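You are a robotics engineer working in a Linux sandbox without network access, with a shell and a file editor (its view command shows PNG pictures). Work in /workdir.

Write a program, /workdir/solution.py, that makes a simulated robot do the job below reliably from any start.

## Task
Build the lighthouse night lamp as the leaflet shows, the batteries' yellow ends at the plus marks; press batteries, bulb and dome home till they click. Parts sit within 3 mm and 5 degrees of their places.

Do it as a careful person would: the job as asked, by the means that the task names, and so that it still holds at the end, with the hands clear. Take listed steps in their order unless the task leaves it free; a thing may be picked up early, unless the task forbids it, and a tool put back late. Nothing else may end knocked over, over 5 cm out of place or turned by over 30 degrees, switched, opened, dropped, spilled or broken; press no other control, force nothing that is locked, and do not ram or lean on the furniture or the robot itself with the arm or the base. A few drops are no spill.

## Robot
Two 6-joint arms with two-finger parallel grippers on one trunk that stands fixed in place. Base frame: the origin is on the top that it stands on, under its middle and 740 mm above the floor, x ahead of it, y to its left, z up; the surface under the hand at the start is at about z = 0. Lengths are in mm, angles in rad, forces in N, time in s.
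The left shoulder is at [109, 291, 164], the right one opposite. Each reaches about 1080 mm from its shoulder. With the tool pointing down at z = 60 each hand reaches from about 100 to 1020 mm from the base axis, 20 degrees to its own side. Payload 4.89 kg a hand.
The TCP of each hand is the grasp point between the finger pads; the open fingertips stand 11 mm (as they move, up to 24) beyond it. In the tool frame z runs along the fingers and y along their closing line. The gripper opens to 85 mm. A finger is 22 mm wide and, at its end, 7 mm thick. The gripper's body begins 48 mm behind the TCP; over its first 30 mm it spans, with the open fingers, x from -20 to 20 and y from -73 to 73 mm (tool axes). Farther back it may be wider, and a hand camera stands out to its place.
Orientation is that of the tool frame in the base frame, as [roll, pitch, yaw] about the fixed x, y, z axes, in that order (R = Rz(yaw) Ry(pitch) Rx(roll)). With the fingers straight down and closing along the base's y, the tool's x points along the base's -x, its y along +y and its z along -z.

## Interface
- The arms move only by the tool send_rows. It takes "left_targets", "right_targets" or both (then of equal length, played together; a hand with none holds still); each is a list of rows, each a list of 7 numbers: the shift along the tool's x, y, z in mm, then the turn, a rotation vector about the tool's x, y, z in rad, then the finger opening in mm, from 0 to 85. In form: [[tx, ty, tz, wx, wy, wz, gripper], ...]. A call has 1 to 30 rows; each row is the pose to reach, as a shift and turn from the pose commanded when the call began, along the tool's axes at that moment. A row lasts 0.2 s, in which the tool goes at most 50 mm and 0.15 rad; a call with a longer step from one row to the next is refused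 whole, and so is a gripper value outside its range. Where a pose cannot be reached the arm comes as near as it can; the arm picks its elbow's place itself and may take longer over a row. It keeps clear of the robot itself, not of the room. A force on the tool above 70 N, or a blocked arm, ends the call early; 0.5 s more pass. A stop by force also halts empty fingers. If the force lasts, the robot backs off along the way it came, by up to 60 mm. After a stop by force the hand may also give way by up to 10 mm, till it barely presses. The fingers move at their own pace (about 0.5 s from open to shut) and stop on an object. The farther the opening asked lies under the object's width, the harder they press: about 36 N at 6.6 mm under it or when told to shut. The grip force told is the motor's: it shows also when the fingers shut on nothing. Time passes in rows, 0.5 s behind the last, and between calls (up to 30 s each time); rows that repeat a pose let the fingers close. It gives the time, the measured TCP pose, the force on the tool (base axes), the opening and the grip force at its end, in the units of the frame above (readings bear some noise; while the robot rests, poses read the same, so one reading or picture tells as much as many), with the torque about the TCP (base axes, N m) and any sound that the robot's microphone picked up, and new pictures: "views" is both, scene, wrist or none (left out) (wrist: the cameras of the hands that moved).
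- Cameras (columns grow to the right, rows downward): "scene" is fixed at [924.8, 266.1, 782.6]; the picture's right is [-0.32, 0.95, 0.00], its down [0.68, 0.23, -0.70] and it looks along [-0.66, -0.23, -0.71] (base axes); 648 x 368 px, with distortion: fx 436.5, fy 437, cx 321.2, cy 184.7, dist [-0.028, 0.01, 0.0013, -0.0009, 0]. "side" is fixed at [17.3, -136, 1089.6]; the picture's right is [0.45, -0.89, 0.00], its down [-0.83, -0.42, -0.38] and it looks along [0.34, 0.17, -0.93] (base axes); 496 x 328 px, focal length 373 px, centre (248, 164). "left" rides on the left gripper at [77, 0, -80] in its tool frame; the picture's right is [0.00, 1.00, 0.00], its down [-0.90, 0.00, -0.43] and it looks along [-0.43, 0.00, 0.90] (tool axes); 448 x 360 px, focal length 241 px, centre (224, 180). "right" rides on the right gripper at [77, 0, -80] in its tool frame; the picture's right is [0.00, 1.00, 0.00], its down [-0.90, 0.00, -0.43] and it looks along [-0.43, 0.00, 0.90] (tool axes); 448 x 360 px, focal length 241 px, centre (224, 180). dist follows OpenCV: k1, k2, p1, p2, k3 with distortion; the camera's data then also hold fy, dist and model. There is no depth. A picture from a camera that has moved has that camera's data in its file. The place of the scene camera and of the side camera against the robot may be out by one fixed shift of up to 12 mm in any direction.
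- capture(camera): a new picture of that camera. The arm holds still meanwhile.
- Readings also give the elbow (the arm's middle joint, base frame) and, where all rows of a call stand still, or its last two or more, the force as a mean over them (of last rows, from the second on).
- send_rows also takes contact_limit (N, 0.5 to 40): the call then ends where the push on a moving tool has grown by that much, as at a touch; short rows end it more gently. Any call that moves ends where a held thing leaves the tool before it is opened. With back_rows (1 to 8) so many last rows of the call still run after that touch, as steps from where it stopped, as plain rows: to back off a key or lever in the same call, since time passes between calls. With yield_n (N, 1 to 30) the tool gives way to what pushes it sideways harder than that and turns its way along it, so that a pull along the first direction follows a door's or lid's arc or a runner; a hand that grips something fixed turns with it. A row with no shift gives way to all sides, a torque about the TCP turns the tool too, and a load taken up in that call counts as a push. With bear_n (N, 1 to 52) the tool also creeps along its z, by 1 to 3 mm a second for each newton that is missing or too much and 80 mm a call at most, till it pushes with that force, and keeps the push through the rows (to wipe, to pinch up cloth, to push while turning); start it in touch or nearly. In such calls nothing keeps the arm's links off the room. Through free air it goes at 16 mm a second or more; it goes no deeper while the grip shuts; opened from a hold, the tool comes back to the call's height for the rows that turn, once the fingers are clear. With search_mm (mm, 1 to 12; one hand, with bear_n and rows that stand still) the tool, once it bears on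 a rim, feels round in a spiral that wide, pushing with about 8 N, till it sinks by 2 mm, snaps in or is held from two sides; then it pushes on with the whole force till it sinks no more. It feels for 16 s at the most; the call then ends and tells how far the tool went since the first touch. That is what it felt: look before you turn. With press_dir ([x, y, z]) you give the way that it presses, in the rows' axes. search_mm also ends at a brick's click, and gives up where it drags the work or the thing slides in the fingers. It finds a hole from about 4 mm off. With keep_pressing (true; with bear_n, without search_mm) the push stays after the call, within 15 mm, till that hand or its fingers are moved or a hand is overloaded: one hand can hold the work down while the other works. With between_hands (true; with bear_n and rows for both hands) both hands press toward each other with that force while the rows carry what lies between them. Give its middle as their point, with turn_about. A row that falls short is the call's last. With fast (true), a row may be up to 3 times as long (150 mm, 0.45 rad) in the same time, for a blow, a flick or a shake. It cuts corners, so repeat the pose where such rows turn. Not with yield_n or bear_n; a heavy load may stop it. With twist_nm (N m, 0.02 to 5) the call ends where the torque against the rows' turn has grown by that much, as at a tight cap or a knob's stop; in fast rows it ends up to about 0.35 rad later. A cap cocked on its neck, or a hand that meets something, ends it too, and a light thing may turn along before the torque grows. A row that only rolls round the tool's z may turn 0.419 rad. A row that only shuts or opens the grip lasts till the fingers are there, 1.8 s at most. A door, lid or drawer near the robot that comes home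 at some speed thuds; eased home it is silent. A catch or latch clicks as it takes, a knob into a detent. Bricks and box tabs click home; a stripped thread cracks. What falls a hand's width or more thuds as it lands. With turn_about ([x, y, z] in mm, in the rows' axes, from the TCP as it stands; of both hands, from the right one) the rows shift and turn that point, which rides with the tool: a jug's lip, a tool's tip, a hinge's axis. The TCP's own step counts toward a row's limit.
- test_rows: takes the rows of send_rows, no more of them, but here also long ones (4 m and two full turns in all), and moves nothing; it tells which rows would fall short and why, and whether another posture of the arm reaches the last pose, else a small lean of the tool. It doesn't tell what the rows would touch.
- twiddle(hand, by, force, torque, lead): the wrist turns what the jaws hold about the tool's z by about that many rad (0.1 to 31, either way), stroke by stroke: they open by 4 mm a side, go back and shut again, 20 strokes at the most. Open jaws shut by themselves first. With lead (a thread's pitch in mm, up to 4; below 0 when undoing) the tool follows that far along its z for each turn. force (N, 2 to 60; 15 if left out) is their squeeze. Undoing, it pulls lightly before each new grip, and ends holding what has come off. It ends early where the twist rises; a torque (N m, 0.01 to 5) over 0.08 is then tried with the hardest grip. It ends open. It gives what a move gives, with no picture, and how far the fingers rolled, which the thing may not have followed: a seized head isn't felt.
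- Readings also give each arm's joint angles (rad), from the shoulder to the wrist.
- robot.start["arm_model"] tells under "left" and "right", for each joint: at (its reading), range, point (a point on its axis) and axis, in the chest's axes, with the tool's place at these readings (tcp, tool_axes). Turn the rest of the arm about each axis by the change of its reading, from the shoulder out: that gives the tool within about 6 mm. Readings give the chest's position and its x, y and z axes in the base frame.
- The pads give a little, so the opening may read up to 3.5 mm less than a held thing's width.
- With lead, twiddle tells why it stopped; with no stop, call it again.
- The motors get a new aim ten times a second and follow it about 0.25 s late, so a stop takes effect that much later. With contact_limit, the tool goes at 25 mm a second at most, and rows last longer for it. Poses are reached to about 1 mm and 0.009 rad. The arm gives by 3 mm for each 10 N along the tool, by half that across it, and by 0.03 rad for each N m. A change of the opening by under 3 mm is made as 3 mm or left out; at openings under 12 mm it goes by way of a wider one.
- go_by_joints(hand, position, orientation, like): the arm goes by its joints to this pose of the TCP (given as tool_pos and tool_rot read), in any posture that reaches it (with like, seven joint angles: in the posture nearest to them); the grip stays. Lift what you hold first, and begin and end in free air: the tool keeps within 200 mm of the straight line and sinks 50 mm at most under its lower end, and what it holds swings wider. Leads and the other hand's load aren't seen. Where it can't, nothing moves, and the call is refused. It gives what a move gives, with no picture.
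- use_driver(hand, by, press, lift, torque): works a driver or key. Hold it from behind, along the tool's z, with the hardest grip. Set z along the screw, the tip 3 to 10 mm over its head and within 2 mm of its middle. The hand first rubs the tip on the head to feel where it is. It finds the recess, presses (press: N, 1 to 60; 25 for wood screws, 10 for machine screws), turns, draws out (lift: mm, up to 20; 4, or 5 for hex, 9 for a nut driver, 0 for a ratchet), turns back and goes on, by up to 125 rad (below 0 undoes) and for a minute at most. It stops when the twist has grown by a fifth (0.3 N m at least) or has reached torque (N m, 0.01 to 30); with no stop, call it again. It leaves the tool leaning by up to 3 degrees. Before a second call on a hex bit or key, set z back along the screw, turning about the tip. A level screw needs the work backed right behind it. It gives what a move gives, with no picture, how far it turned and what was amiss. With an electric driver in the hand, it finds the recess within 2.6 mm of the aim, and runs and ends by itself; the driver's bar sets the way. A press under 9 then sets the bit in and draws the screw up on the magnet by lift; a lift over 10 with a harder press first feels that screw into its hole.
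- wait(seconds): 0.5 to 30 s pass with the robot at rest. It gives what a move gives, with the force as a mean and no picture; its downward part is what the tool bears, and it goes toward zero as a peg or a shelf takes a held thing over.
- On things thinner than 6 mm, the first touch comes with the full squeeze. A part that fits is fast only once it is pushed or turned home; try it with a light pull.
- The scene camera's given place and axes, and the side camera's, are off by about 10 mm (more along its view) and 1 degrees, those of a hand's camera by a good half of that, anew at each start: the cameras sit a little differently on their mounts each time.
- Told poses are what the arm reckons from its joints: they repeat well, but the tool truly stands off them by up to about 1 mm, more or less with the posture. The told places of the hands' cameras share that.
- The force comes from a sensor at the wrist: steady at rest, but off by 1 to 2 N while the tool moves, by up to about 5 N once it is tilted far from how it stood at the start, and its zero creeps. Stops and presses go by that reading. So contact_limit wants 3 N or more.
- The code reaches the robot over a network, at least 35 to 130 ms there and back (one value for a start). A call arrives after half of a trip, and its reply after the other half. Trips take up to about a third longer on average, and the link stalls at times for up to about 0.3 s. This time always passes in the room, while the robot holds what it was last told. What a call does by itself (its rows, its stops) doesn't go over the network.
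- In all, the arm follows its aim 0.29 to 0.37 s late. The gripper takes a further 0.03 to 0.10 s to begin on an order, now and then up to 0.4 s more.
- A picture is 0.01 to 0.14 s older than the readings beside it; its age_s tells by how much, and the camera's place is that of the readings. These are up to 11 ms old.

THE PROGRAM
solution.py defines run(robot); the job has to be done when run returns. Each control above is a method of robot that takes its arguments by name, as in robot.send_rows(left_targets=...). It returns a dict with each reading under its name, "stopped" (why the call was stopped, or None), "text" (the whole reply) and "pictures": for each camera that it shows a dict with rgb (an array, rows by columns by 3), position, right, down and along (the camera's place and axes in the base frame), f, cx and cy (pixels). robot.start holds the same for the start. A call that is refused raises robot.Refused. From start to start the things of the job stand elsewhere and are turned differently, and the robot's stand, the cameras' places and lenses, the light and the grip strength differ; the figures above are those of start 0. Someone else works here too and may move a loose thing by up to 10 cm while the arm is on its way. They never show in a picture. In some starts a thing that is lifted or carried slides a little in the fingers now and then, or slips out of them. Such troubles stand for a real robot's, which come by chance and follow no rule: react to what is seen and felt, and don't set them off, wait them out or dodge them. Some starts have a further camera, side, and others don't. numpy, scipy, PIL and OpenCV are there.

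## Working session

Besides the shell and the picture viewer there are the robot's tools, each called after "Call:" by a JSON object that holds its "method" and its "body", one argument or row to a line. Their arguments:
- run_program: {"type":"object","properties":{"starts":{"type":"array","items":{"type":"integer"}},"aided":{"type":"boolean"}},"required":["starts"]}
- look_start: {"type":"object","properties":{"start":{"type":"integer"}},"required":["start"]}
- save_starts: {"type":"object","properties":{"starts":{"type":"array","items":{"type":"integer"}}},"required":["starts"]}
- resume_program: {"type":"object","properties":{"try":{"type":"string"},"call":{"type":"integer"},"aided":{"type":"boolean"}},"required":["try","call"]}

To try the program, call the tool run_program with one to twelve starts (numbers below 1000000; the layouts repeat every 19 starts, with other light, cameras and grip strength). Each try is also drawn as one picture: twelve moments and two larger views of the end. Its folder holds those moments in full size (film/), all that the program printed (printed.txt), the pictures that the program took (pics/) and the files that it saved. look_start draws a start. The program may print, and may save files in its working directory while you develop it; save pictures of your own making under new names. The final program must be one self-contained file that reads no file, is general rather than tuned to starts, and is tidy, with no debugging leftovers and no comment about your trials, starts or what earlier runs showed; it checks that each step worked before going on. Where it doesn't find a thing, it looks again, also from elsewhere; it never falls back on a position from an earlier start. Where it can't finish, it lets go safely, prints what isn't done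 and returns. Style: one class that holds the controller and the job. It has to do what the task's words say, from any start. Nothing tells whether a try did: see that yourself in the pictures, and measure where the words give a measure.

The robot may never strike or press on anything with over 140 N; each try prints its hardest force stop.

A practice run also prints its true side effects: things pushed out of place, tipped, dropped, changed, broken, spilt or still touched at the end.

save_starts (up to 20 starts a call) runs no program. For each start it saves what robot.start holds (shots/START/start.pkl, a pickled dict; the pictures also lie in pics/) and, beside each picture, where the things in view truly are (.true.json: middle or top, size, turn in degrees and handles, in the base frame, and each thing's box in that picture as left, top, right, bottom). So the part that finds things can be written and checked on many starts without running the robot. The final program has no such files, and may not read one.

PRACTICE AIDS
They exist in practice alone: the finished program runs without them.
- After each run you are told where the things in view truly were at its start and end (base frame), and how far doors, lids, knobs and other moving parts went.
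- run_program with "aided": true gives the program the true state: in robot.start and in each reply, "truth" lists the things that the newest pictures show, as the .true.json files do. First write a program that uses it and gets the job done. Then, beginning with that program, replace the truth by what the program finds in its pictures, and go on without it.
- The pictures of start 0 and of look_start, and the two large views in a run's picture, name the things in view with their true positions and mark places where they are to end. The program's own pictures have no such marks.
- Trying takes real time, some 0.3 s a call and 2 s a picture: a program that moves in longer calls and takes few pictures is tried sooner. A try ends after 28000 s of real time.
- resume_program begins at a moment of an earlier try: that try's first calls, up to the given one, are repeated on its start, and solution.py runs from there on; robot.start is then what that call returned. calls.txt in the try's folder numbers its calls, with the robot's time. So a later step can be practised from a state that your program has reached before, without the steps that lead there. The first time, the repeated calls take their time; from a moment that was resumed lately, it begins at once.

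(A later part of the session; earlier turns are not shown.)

View /workdir/v/a.png

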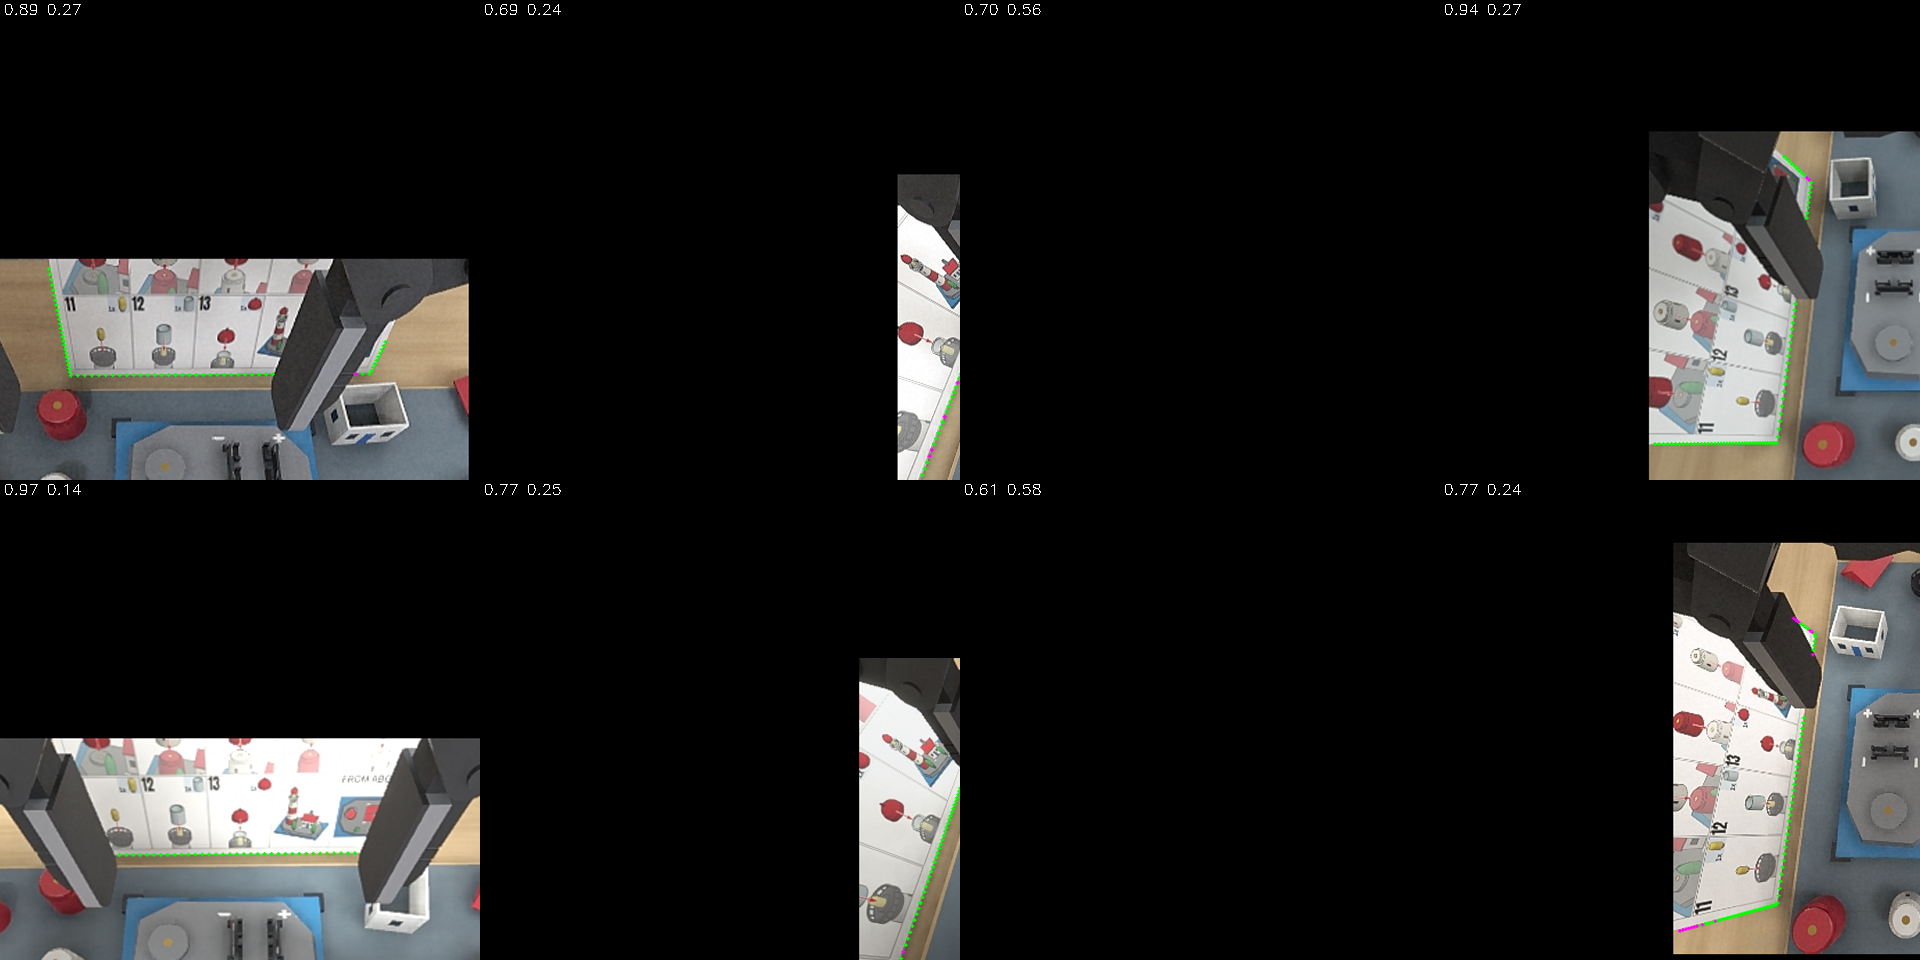

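View /workdir/v/b.png

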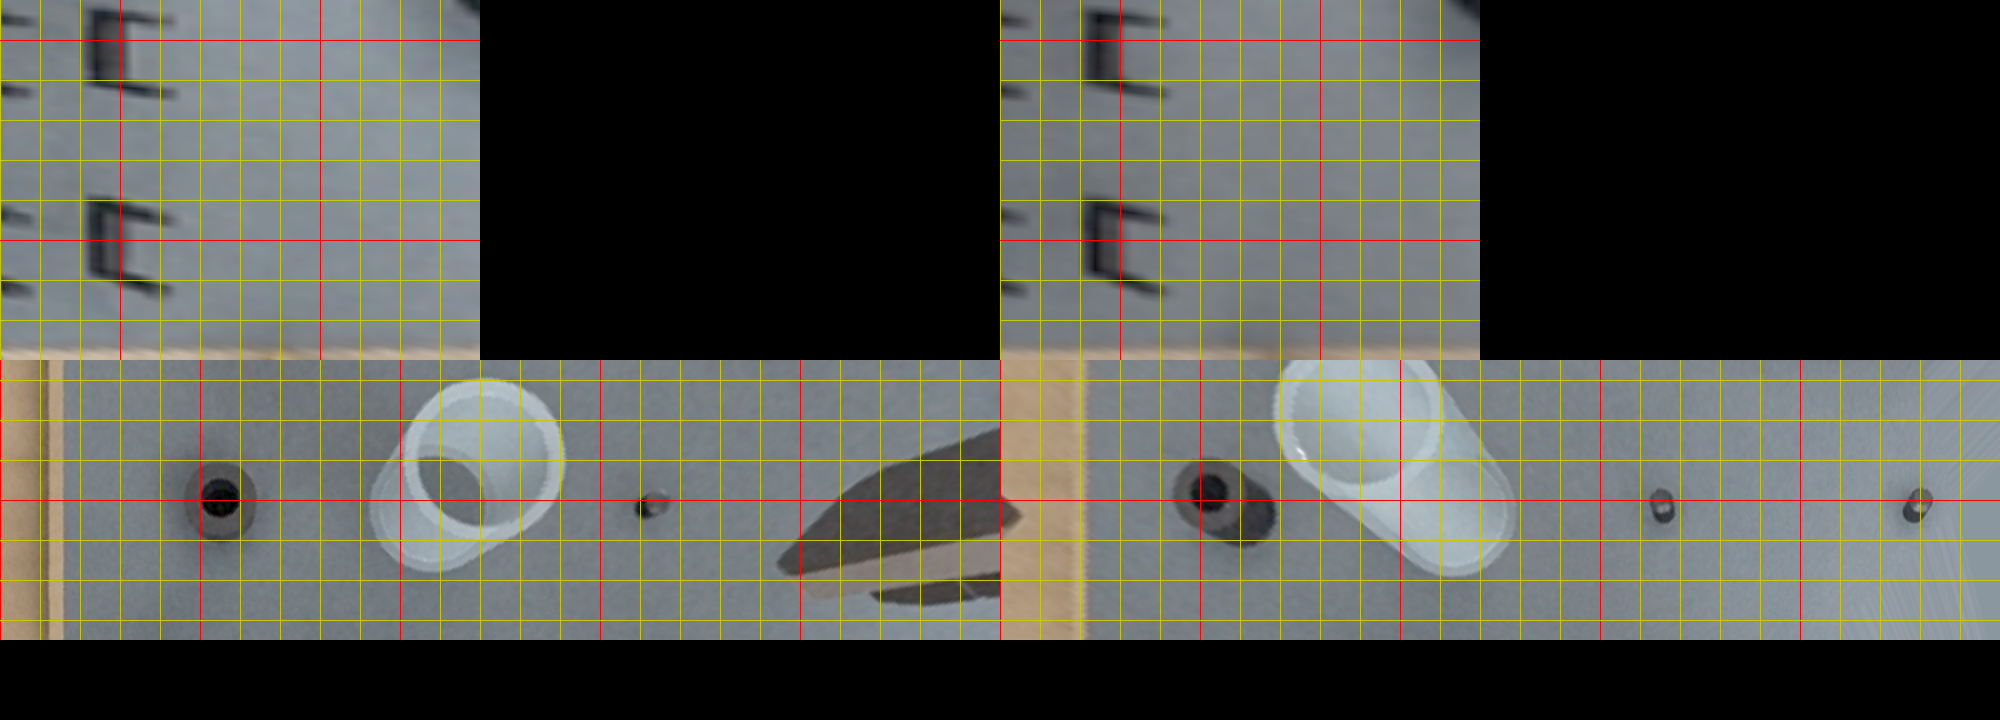

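```bash
cd /workdir && ls && wc -l src/*.py && cat src/10_geometry.py src/20_robot.py
```

```text
Pbase.pkl
Pparts.pkl
cal.pkl
cal0.py
cal_s0.pkl
explore.py
fitbase.py
fitparts.py
gaps.py
kin0.py
lib0.py
mk0.py
mock.py
pics
rect.py
runs
sheet.py
shots
solution.py
src
start0
t
tmp.py
tmp2.py
v
vlib.py
  126 src/10_geometry.py
  163 src/20_robot.py
   36 src/30_shapes.py
  199 src/40_vision.py
  171 src/60_motion.py
  695 total
"""Builds the lighthouse night lamp with two arms and their hand cameras.

Lengths are in mm, angles in rad and forces in N. A pose is a 4 x 4 matrix.
"""
import itertools
from types import SimpleNamespace as Record

import cv2
import numpy as np
from scipy.spatial import ConvexHull
from scipy.spatial.distance import cdist
from scipy.spatial.transform import Rotation

# ---------------------------------------------------------------------------- poses

X, Y, Z = np.eye(3)
DEG = np.pi / 180


def pose(rotation=np.eye(3), place=(0, 0, 0)):
    result = np.eye(4)
    result[:3, :3], result[:3, 3] = rotation, place
    return result


def shift(x, y, z):
    return pose(place=(x, y, z))


def turn(vector):
    return pose(cv2.Rodrigues(np.array(vector, float))[0])


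def inverse(frame):
    return pose(frame[:3, :3].T, -frame[:3, :3].T @ frame[:3, 3])


def carry(frame, points):
    return np.asarray(points, float) @ frame[:3, :3].T + frame[:3, 3]


def unit(vector):
    return vector / (np.linalg.norm(vector, axis=-1, keepdims=True) + 1e-12)


def angle_between(a, b):
    return float(np.arccos(np.clip(unit(a) @ unit(b), -1, 1)))


def turn_between(a, b):
    """The rotation vector that leads from pose a to pose b, in a's axes."""
    return Rotation.from_matrix(a[:3, :3].T @ b[:3, :3]).as_rotvec()


def swing(a, b):
    """The least turn that brings direction a onto direction b."""
    axis = np.cross(a, b)
    if np.linalg.norm(axis) < 1e-9:
        axis = np.cross(a, X if abs(a[0]) < 0.9 else Y)
    return turn(unit(axis) * angle_between(a, b))


def heading(angle):
    return np.array([np.cos(angle), np.sin(angle), 0.0])


def yaw_of(frame):
    return float(np.arctan2(frame[1, 0] - frame[0, 1], frame[0, 0] + frame[1, 1]))


def wrap(angle, period=2 * np.pi):
    return (angle + period / 2) % period - period / 2


def glide(a, b, step=4.0):
    """Poses along the straight way from a to b, both included."""
    spin, way = turn_between(a, b), b[:3, 3] - a[:3, 3]
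    count = int(max(np.linalg.norm(way) / step, np.linalg.norm(spin) * 330 / step)) + 2
    return [pose((a @ turn(spin * s))[:3, :3], a[:3, 3] + way * s) for s in np.linspace(0, 1, count)]


# ---------------------------------------------------------------------------- solids


def block(low, high):
    low, high = np.array(low, float), np.array(high, float)
    return Record(frame=pose(place=(low + high) / 2), half=(high - low) / 2, round=False)


def drum(radius, low, high, x=0.0, y=0.0):
    return Record(frame=shift(x, y, (low + high) / 2), half=np.array([radius, radius, (high - low) / 2]), round=True)


def placed(frame, solids):
    return [Record(frame=frame @ s.frame, half=s.half, round=s.round) for s in solids]


def distance_to(solid, points):
    local = np.abs((points - solid.frame[:3, 3]) @ solid.frame[:3, :3])
    if solid.round:
        over = np.stack([np.hypot(local[..., 0], local[..., 1]), local[..., 2]], -1) - solid.half[1:]
    else:
        over = local - solid.half
    return np.sqrt((np.maximum(over, 0) ** 2).sum(-1)) + np.minimum(over.max(-1), 0)


def beads(a, b, count, radius):
    """A string of balls (x, y, z, radius) from a to b."""
    return np.column_stack([np.linspace(a, b, count), np.full(count, float(radius))])


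def skin(solids, spacing=7.0):
    """Points spread over the solids' surfaces, as balls without a radius."""
    found = []
    for solid in solids:
        axes = [np.linspace(-h, h, int(2 * h / spacing) + 2) for h in solid.half]
        if solid.round:
            around = np.linspace(0, 2 * np.pi, int(7 * solid.half[0] / spacing) + 6, endpoint=False)
            local = np.array([solid.half[0] * heading(a) + z * Z for a in around for z in axes[2]])
        else:
            local = np.array(list(itertools.product(*axes)))
            local = local[np.isclose(np.abs(local), solid.half).sum(1) >= 2]
        found.append(carry(solid.frame, local))
    points = np.vstack(found)
    return np.column_stack([points, np.zeros(len(points))])


# ---------------------------------------------------------------------------- the robot

SIDES = ("left", "right")
OTHER = {"left": "right", "right": "left"}
MIRROR = {"left": np.array([1.0, -1.0, 1.0]), "right": np.ones(3)}
SHOULDER = np.array([60.0, -420.0, 164.0])
UPPER_ARM, FOREARM, WRIST, OFFSET, TOOL = 425.0, 392.0, 100.0, 134.0, 242.0
JOINT_LOW = np.array([-2.8, -1.55, 0.22, -1.05, 0.4, -2.92])
JOINT_HIGH = np.array([2.8, 1.85, 2.75, 4.65, 2.74, 2.92])
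PARKED = np.array([1.35, -0.3, 1.1, 0.8, np.pi / 2, 0.8])
OPEN = 85.0
PAD_LENGTH, PAD_HALF_WIDTH = 37.5, 11.0
LENS = pose(np.array([[0, -0.9034, -0.4289], [1, 0, 0], [0, -0.4289, 0.9034]]), (77, 0, -80))

# Each link is a string of balls between two stations of the arm: (from, to, count, radius).
LINKS = ((0, 1, 5, 61), (2, 3, 12, 52), (4, 5, 5, 60), (5, 6, 13, 44), (7, 8, 6, 43), (9, 10, 5, 43), (11, 12, 5, 42))
LINK_OF = np.repeat(np.arange(len(LINKS)), [link[2] for link in LINKS])
ARM_RADII = np.array([float(LINKS[k][3]) for k in LINK_OF])
MAST = np.vstack([beads((0, 0, 10), (0, 0, 50), 3, 54), beads((-95, 0, 95), (62, 0, 95), 9, 30),
                  beads((0, 0, 100), (-175, 0, 790), 30, 27), beads((-170, 0, 830), (-90, 0, 830), 3, 80)])
COLUMN = {side: placed(pose(place=SHOULDER * MIRROR[side] * [1, 1, 0]), [drum(76, 0, 80), drum(60, 80, 228)])
          for side in SIDES}
# The robot keeps these balls round its hand off its own body.
BERTH = np.array([(0, 59, -62, 42), (0, -59, -62, 42), (0, 44, 0, 35), (0, -44, 0, 35), (70, 0, -105, 48), (-24, 0, -102, 54)], float)


def arm_at(side, joints):
    """The tool's poses and the centres of the arm's balls, for rows of six joint angles."""
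    pan, lift, elbow, wrist, lean, roll = np.atleast_2d(joints).T[..., None]
    ahead, aside = np.cos(pan) * X + np.sin(pan) * Y, np.cos(pan) * Y - np.sin(pan) * X

    def tipped(angle):
        return ahead * np.sin(angle) + Z * np.cos(angle)

    pitch = lift + elbow - wrist
    forward = tipped(pitch + np.pi / 2)
    knee = SHOULDER + UPPER_ARM * tipped(lift)
    end = knee + FOREARM * tipped(lift + elbow)
    centre = end + OFFSET * aside + WRIST * forward
    along = aside * np.cos(lean) - tipped(pitch) * np.sin(lean)
    across = -forward * np.cos(roll) - np.cross(along, forward) * np.sin(roll)
    stations = [SHOULDER + 30 * aside, SHOULDER + 150 * aside, SHOULDER + 138 * aside, knee + 138 * aside,
                knee + 150 * aside, knee + 7 * aside, end + 7 * aside, end - 10 * aside, end + OFFSET * aside,
                end + OFFSET * aside - 20 * forward, centre, centre - 20 * along, centre + 105 * along]
    balls = np.concatenate([np.linspace(stations[a], stations[b], n, axis=1) for a, b, n, _ in LINKS], 1)
    flip = MIRROR[side]
    tools = np.tile(np.eye(4), (len(pan), 1, 1))
    tools[:, :3] = np.stack([across * flip, np.cross(along * flip, across * flip), along * flip,
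                             (centre + TOOL * along) * flip], -1)
    return tools, balls * flip


def joints_for(side, tool):
    """The joint angles that reach a pose with the elbow up, or None."""
    across, _, along, place = tool[:3].T * MIRROR[side]
    centre = place - TOOL * along - SHOULDER
    spread = np.hypot(centre[0], centre[1])
    if spread < OFFSET + 35:
        return None
    pan = np.arctan2(centre[1], centre[0]) - np.arcsin(OFFSET / spread)
    ahead, aside = heading(pan), heading(pan + np.pi / 2)
    pitch = np.arctan2(-along @ ahead, -along[2])
    forward = ahead * np.cos(pitch) - Z * np.sin(pitch)
    end = centre - WRIST * forward
    bend = ((end @ ahead) ** 2 + end[2] ** 2 - UPPER_ARM ** 2 - FOREARM ** 2) / (2 * UPPER_ARM * FOREARM)
    if abs(bend) >= 1:
        return None
    elbow = np.arccos(bend)
    lift = np.arctan2(end @ ahead, end[2]) - np.arctan2(FOREARM * np.sin(elbow), UPPER_ARM + FOREARM * bend)
    roll = np.arctan2(across @ np.cross(forward, along), -across @ forward)
    joints = np.array([pan, lift, elbow, lift + elbow - pitch, np.arccos(np.clip(along @ aside, -1, 1)), roll])
    return joints if np.all(joints >= JOINT_LOW) and np.all(joints <= JOINT_HIGH) else None


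def fingertip(opening):
    """How far the fingertips stand beyond the TCP; they advance as they shut."""
    return 11 + 0.925 * (np.sqrt(57.15 ** 2 - (opening / 2 - 4.9) ** 2) - 43.04)


def hand_balls(opening):
    """The gripper with its camera as balls in the tool frame."""
    tip, y = fingertip(opening), opening / 2
    joint = (0, 56 + opening / 9, -59 - 0.31 * opening)
    finger = [beads((-9, y + d, tip - 2), (9, y + d, tip - 2), 4, 2) for d in (2, 5)]
    finger += [beads((x, y + 6, tip - 11), (x, y + 6, tip - 35), 4, 6) for x in (-6, 0, 6)]
    finger += [beads((x, y + 9, tip - 45), (x, 13, -75), 5, 8) for x in (-11, 11)]
    finger += [beads((x, y + 17, tip - 46), (x, y + 25, tip - 49), 2, 9) for x in (-5, 5)]
    finger = np.vstack(finger + [beads((0, y + 25, tip - 58), joint, 4, 11)])
    body = [beads((0, -20, -68), (0, 20, -68), 3, 20), beads((0, -26, -90), (0, 26, -90), 2, 22),
            beads((0, 0, -122), (0, 0, -140), 2, 42), beads((-45, -12, -96), (-45, 12, -96), 2, 21),
            beads((79, -8, -97), (79, 8, -97), 2, 21), beads((45, 0, -115), (60, 0, -108), 2, 12)]
    return np.vstack([finger, finger * [1, -1, 1, 1]] + body)


def clearance(side, joints, balls, scene):
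    """For rows of joint angles: the gap to the things, and the room beyond what the robot keeps from itself."""
    tools, arm = arm_at(side, joints)
    hand = np.vstack([BERTH, balls])
    points = np.concatenate([arm, hand[:, :3] @ tools[:, :3, :3].transpose(0, 2, 1) + tools[:, None, :3, 3]], 1)
    radii = np.concatenate([ARM_RADII, hand[:, 3]])
    link = np.concatenate([LINK_OF, np.full(len(BERTH), len(LINKS)), np.full(len(balls), len(LINKS) + 1)])
    real, outline = link != len(LINKS), link <= len(LINKS)
    kept = radii + np.where(link < len(LINKS), 22, 0)

    def to_solid(solid, chosen, sizes):
        return (distance_to(solid, points[:, chosen]) - sizes[chosen]).min(1)

    def to_balls(others, chosen, sizes):
        gaps = (cdist(points[:, chosen].reshape(-1, 3), others[:, :3]) - others[:, 3]).min(1)
        return (gaps.reshape(len(points), -1) - sizes[chosen]).min(1)

    things = [(points[:, real, 2] - radii[real]).min(1), to_balls(np.vstack([MAST, scene.arm]), real, radii) - 4]
    things += [to_solid(solid, real & (link >= 3), radii) for solid in COLUMN["left"] + COLUMN["right"]]
    reach = cdist(points.reshape(-1, 3), [s.frame[:3, 3] for s in scene.solids]) - np.tile(radii, len(points))[:, None]
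    things += [to_solid(solid, real, radii) for solid, nearest in zip(scene.solids, reach.min(0))
               if nearest - np.linalg.norm(solid.half) < 25]
    own = [to_solid(solid, outline & (link >= 3), kept) for solid in COLUMN["left"] + COLUMN["right"]]
    own += [to_balls(MAST, link <= 4, kept) - 3, to_balls(scene.arm, outline, kept)]
    for inner, outer in ((link <= 1, outline & (link >= 5)), (link == 3, link == len(LINKS))):
        apart = np.linalg.norm(points[:, inner, None] - points[:, None, outer], axis=-1)
        own.append((apart - radii[inner, None] - kept[outer]).min((1, 2)))
    return np.column_stack([np.min(things, 0), np.min(own, 0)])


def between(a, b, step=0.02):
    """Joint angles along the straight way from a to b, both included."""
    weight = np.array([1, 1, 1, 0.5, 0.5, 0.25])
    return np.linspace(a, b, int(np.abs((b - a) * weight).max() / step) + 2)


def grow_path(start, goal, passable):
    """A way between two postures by random trees from both ends, or None."""
    rng = np.random.default_rng(len(start))
    low = np.maximum(np.minimum(start, goal) - 0.7, JOINT_LOW)
    high = np.minimum(np.maximum(start, goal) + 0.7, JOINT_HIGH)
    trees = [[[start]], [[goal]]]
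    for count in range(400):
        aim = rng.uniform(low, high)
        growing, waiting = trees[count % 2], trees[1 - count % 2]
        branch = min(growing, key=lambda b: np.linalg.norm(b[-1] - aim))
        node = branch[-1] + unit(aim - branch[-1]) * rng.uniform(0.1, 0.6)
        if not passable(branch[-1], node):
            continue
        growing.append(branch + [node])
        facing = min(waiting, key=lambda b: np.linalg.norm(b[-1] - node))
        if passable(node, facing[-1]):
            path = growing[-1] + facing[::-1]
            path = path[::-1] if count % 2 else path
            short = [0]
            while short[-1] < len(path) - 1:
                k = short[-1]
                short.append(next(j for j in range(len(path) - 1, k, -1) if j == k + 1 or passable(path[k], path[j])))
            return [path[k] for k in short]
    return None



def viewpoint(target, distance, azimuth, elevation):
    """The pose of a camera that looks at a point, with the fingers on the far side."""
    along = -np.cos(elevation) * heading(azimuth) - np.sin(elevation) * Z
    right = heading(azimuth - np.pi / 2)
    return pose(np.column_stack([right, np.cross(along, right), along]), target - distance * along)
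```

```bash
cd /workdir && cat src/30_shapes.py src/40_vision.py
```

```text
# ---------------------------------------------------------------------------- what things look like


def piece(colour, points, clear=False, hollow=False, faint=False):
    """A convex piece. A clear one hides nothing; a hollow one has its colour round it; a faint one counts less."""
    hull = ConvexHull(np.array(points, float))
    planes = hull.equations[np.unique(np.round(hull.equations, 3), axis=0, return_index=True)[1]]
    return Record(colour=colour, points=hull.points[hull.vertices], planes=planes, clear=clear, hollow=hollow, faint=faint)


def lathe(colour, profile, at=(0, 0), **traits):
    """A piece turned about z from a profile of (radius, height)."""
    count = 32 if max(r for r, _ in profile) > 10 else 16
    rim = np.array([heading(2 * np.pi * k / count) for k in range(count)]) * (1 + 3.3 / count ** 2)
    return piece(colour, np.vstack([rim * r + (*at, z) for r, z in profile]), **traits)


def disc(colour, radius, z, at=(0, 0), **traits):
    return lathe(colour, [(radius, z - 0.1), (radius, z + 0.1)], at, **traits)


def slab(colour, xs, ys, zs, frame=np.eye(4), **traits):
    return piece(colour, carry(frame, list(itertools.product(xs, ys, zs))), **traits)


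def shape_of(pieces):
    points, opaque = np.vstack([p.points for p in pieces]), [k for k, p in enumerate(pieces) if not p.clear]
    ends, middle = np.cumsum([len(p.points) for p in pieces]), (points.min(0) + points.max(0)) / 2
    return Record(points=points, spans=list(zip([0, *ends[:-1]], ends)), middle=middle,
                  radius=np.linalg.norm(points - middle, axis=1).max(), opaque=np.array(opaque, int),
                  planes=np.vstack([np.zeros((0, 4))] + [pieces[k].planes for k in opaque]).astype(np.float32),
                  firsts=np.cumsum([0] + [len(pieces[k].planes) for k in opaque[:-1]]),
                  colours=np.array([p.colour for p in pieces]), hollow=np.array([p.hollow for p in pieces]),
                  faint=np.array([p.faint for p in pieces]))


# ---------------------------------------------------------------------------- seeing


def likeness(colour, rgb):
    """How much pixels look like a colour: above 0 they pass for it, and 1 is a clear step."""
    red, green, blue = np.moveaxis(rgb, -1, 0) + 6
    total = red + green + blue
    if colour == "red":
        return ((red - green - 1.2 * np.maximum(green - blue, 0)) / total - 0.05) / 0.06
    if colour == "green":
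        return ((green - np.maximum(red, blue)) / total - 0.01) / 0.04
    if colour == "yellow":
        return ((green - blue - 0.7 * np.maximum(red - green, 0)) / total - 0.085) / 0.05
    if colour == "blue":
        return ((blue - red) / total - 0.11) / 0.05
    if colour == "brown":
        return (red - blue) / total / 0.04
    tint = np.abs(red - blue) / total
    if colour == "white":
        return (np.log(blue / 70) - 2.5 * tint) / 0.15
    if colour == "glass":
        return (np.log(blue / 55) - 3.5 * np.abs(red - 0.9 * blue) / total) / 0.12
    if colour == "black":
        return (np.log(190 / np.maximum(red, blue)) - 1.5 * tint) / 0.15
    return (0.085 - tint) / 0.04


def ramp(values):
    return np.clip(0.5 + 0.5 * values, 0, 1)


def project(view, points):
    """The pixels of points given in the camera's frame."""
    return points[:, :2] / np.maximum(points[:, 2:], 1) * view.focal + view.middle


def pixels_at(image, places):
    return cv2.remap(image, places.astype(np.float32), None, cv2.INTER_LINEAR, borderMode=cv2.BORDER_REPLICATE)


def cast(shape, origin, rays):
    """Where rays from one origin first meet a shape, in rays' lengths, and on which of its pieces."""
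    if not len(shape.planes):
        return np.full(len(rays), np.inf), np.zeros(len(rays), int)
    slope = rays.astype(np.float32) @ shape.planes[:, :3].T
    reach = -(shape.planes @ np.append(origin, 1).astype(np.float32)) / np.where(slope == 0, 1e-9, slope)
    enter = np.maximum.reduceat(np.where(slope < 0, reach, -np.inf), shape.firsts, axis=1)
    leave = np.minimum.reduceat(np.where(slope < 0, np.inf, reach), shape.firsts, axis=1)
    enter[(enter > leave) | (leave < 0)] = np.inf
    return enter.min(1), shape.opaque[enter.argmin(1)]


def screened(view, points, others):
    """Which points of the base frame the robot or other things hide from a view."""
    eye = view.camera[:3, 3]
    rays = points - eye
    lengths = np.linalg.norm(rays, axis=1)
    balls = view.balls[:, :3] - eye
    along = np.clip(unit(rays) @ balls.T, 0, lengths[:, None])
    hidden = ((balls ** 2).sum(1) - 2 * along * (unit(rays) @ balls.T) + along ** 2 < view.balls[:, 3] ** 2).any(1)
    for other in others:
        middle = carry(other.frame, other.shape.middle) - eye
        nearest = np.clip(rays @ middle / lengths ** 2, 0, 1)[:, None] * rays
        near = ~hidden & (np.linalg.norm(nearest - middle, axis=1) < other.shape.radius)
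        if near.any():
            reach = cast(other.shape, carry(inverse(other.frame), eye), rays[near] @ other.frame[:3, :3])[0]
            hidden[near] = (1 - reach) * lengths[near] > 2.5
    return hidden


def outline(shape, frame, view, others):
    """Points on the edges that a shape shows in a view, or None if it shows too few."""
    local = inverse(view.camera) @ frame
    middle = carry(local, shape.middle)
    if middle[2] < 30:
        return None
    corners = carry(local, shape.points)
    flat = project(view, corners).astype(np.float32)
    step = np.clip(shape.radius * view.focal / middle[2] / 11, 2, 5)
    loops = [first + cv2.convexHull(flat[first:last], returnPoints=False)[:, 0] for first, last in shape.spans]
    starts, ends = np.concatenate(loops), np.concatenate([np.roll(loop, -1) for loop in loops])
    sides = flat[ends] - flat[starts]
    lengths = np.minimum(np.linalg.norm(sides, axis=1), 900) * (np.minimum(corners[starts, 2], corners[ends, 2]) > 20)
    marks = np.arange(step / 2, lengths.sum(), step)
    side = np.minimum(np.searchsorted(np.cumsum(lengths), marks), len(lengths) - 1)
    share = ((np.cumsum(lengths)[side] - marks) / (lengths[side] + 1e-9))[:, None]
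    points = shape.points[starts[side]] * share + shape.points[ends[side]] * (1 - share)
    piece = np.repeat(np.arange(len(loops)), [len(loop) for loop in loops])[side]
    normals = unit(sides[side] @ np.array([[0.0, -1.0], [1.0, 0.0]]))
    seen = carry(local, points)
    places = project(view, seen)
    beside = np.column_stack([(places + 0.6 * normals - view.middle) / view.focal, np.ones(len(places))])
    reach, behind = cast(shape, inverse(local)[:3, 3], beside @ local[:3, :3])
    open_to_view = reach > seen[:, 2] - 1.5
    keep = open_to_view & np.all((places > 4) & (places < np.array(view.image.shape[1::-1]) - 5), axis=1)
    if keep.sum() >= 8:
        keep[keep] = ~screened(view, carry(frame, points[keep]), others)
    if keep.sum() < 8:
        return None
    inner, outer = shape.colours[piece], np.where(np.isfinite(reach), shape.colours[behind], "")
    hollow = shape.hollow[piece]
    weights = np.where((inner == outer) | shape.faint[piece], 0.3, 1.0)
    return Record(points=points[keep], places=places[keep], normals=(normals * np.where(hollow, -1, 1)[:, None])[keep],
                  inner=inner[keep], outer=outer[keep], weights=weights[keep], view=view,
                  share=weights[keep].sum() / weights[open_to_view].sum())


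def match(edges, reach):
    """Looks across each edge for the step of colour that it should show, up to so many pixels off."""
    offsets = np.arange(-np.ceil(reach) - 3, np.ceil(reach) + 3.1, 0.5)
    strip = pixels_at(edges.view.image, edges.places[:, None] + offsets[:, None] * edges.normals[:, None])
    change = strip[:, 5:-3] - strip[:, 3:-5]
    light = change.mean(-1, keepdims=True)
    steps = np.sqrt(light[..., 0] ** 2 + 1.5 * ((change - light) ** 2).sum(-1)) / (strip[:, 4:-4].mean(-1) + 40)
    inside, outside, offsets = strip[:, 1:-7], strip[:, 7:-1], offsets[4:-4]
    fitting = np.ones_like(steps)
    for colour in set(edges.inner):
        chosen = edges.inner == colour
        ours, theirs = likeness(colour, inside[chosen]), likeness(colour, outside[chosen])
        stands_out = ramp(2 * (ours - theirs) - 0.4)
        stands_out[(edges.outer[chosen] == colour) | (colour in ("grey", "brown"))] = 1
        fitting[chosen] = ramp(ours + 0.5) * stands_out
    before, here, after = steps[:, :-2], steps[:, 1:-1], steps[:, 2:]
    merit = (here >= before) * (here > after) * fitting[:, 1:-1] * here ** 2 / (here ** 2 + 0.035 ** 2)
    best = (merit * np.sqrt(here) * np.exp(-0.5 * (offsets[1:-1] / (0.8 * reach)) ** 2)).argmax(1)
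    row = np.arange(len(best))
    a, b, c = before[row, best], here[row, best], after[row, best]
    edges.offsets = offsets[1:-1][best] + np.clip(0.25 * (c - a) / (2 * b - a - c + 1e-9), -0.3, 0.3)
    edges.merits = merit[row, best]
    edges.goals = edges.places + edges.offsets[:, None] * edges.normals
    return edges


def pulls(edges, frame, camera, reach):
    """Each edge's miss in pixels, its weight, and how the miss changes as the point moves (base axes)."""
    view, seen = edges.view, carry(inverse(camera) @ frame, edges.points)
    misses = ((project(view, seen) - edges.goals) * edges.normals).sum(1)
    slopes = np.column_stack([edges.normals, -(edges.normals * seen[:, :2]).sum(1) / seen[:, 2]]) * view.focal / seen[:, 2:]
    weights = edges.weights * edges.merits / (1 + (misses / (0.3 + 0.35 * reach)) ** 2) ** 2 / (0.5 + 0.2 * reach) ** 2
    return misses, weights, slopes @ camera[:3, :3].T


def support(edges):
    """The share of the edges that lie on a fitting step of colour."""
    return float(edges.weights @ (edges.merits * np.exp(-0.5 * (edges.offsets / 0.9) ** 2)) / edges.weights.sum())


def fit(shape, frame, views, others, slack, reaches=(6, 3, 2), axes=np.eye(3)):
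    """Moves a shape from a first guess till its edges lie on those of the pictures.

    slack tells how far the guess may be off, along and about the three axes.
    """
    frame, moved, stiffness = frame.copy(), np.zeros(6), np.diag(1 / np.square(slack))
    for reach in reaches:
        found = [match(edges, reach) for edges in (outline(shape, frame, view, others) for view in views) if edges]
        for _ in range(3 if found else 0):
            middle, lhs, rhs = carry(frame, shape.middle), stiffness.copy(), stiffness @ moved
            for edges in found:
                misses, weights, slopes = pulls(edges, frame, edges.view.camera, reach)
                rows = np.hstack([slopes @ axes, np.cross(carry(frame, edges.points) - middle, slopes) @ axes])
                lhs, rhs = lhs + 0.5 * rows.T @ (rows * weights[:, None]), rhs + 0.5 * rows.T @ (weights * misses)
            change = -np.linalg.solve(lhs, rhs)
            moved += change
            frame = shift(*(middle + axes @ change[:3])) @ turn(axes @ change[3:]) @ shift(*-middle) @ frame
    return judge(shape, frame, views, others)


def judge(shape, frame, views, others):
    """A pose with how well the pictures bear it out (score) and how much of it they show (shown)."""
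    found = [match(edges, 2) for edges in (outline(shape, frame, view, others) for view in views) if edges]
    shown = sum(edges.share for edges in found)
    score = sum(support(edges) * edges.share for edges in found) / max(shown, 0.4)
    return Record(frame=frame, score=score, shown=shown)


def mount_camera(shape, frame, views, lens, others, slack):
    """Fits a hand camera's mount together with the place and heading of a shape that stands level."""
    stiffness, moved = np.diag(1 / np.square([*slack, 12, 12, 15, 0.03, 0.03, 0.03])), np.zeros(9)
    for reach in (22, 16, 12, 8, 5, 3, 2, 2):
        for view in views:
            view.camera = view.tool @ lens
        found = [match(edges, reach) for edges in (outline(shape, frame, view, others) for view in views) if edges]
        for _ in range(4):
            lhs, rhs = stiffness.copy(), stiffness @ moved
            for edges in found:
                camera, points = edges.view.tool @ lens, carry(frame, edges.points)
                misses, weights, slopes = pulls(edges, frame, camera, reach)
                rows = np.hstack([slopes[:, :2], np.cross(points - frame[:3, 3], slopes)[:, 2:], -slopes @ camera[:3, :3],
                                  -np.cross(points - camera[:3, 3], slopes) @ camera[:3, :3]])
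                lhs, rhs = lhs + rows.T @ (rows * weights[:, None]), rhs + rows.T @ (weights * misses)
            change = -np.linalg.solve(lhs, rhs)
            moved += change
            frame = shift(change[0], change[1], 0) @ frame @ turn(Z * change[2])
            lens = lens @ shift(*change[3:6]) @ turn(change[6:])
    for view in views:
        view.camera = view.tool @ lens
    return frame, lens
```

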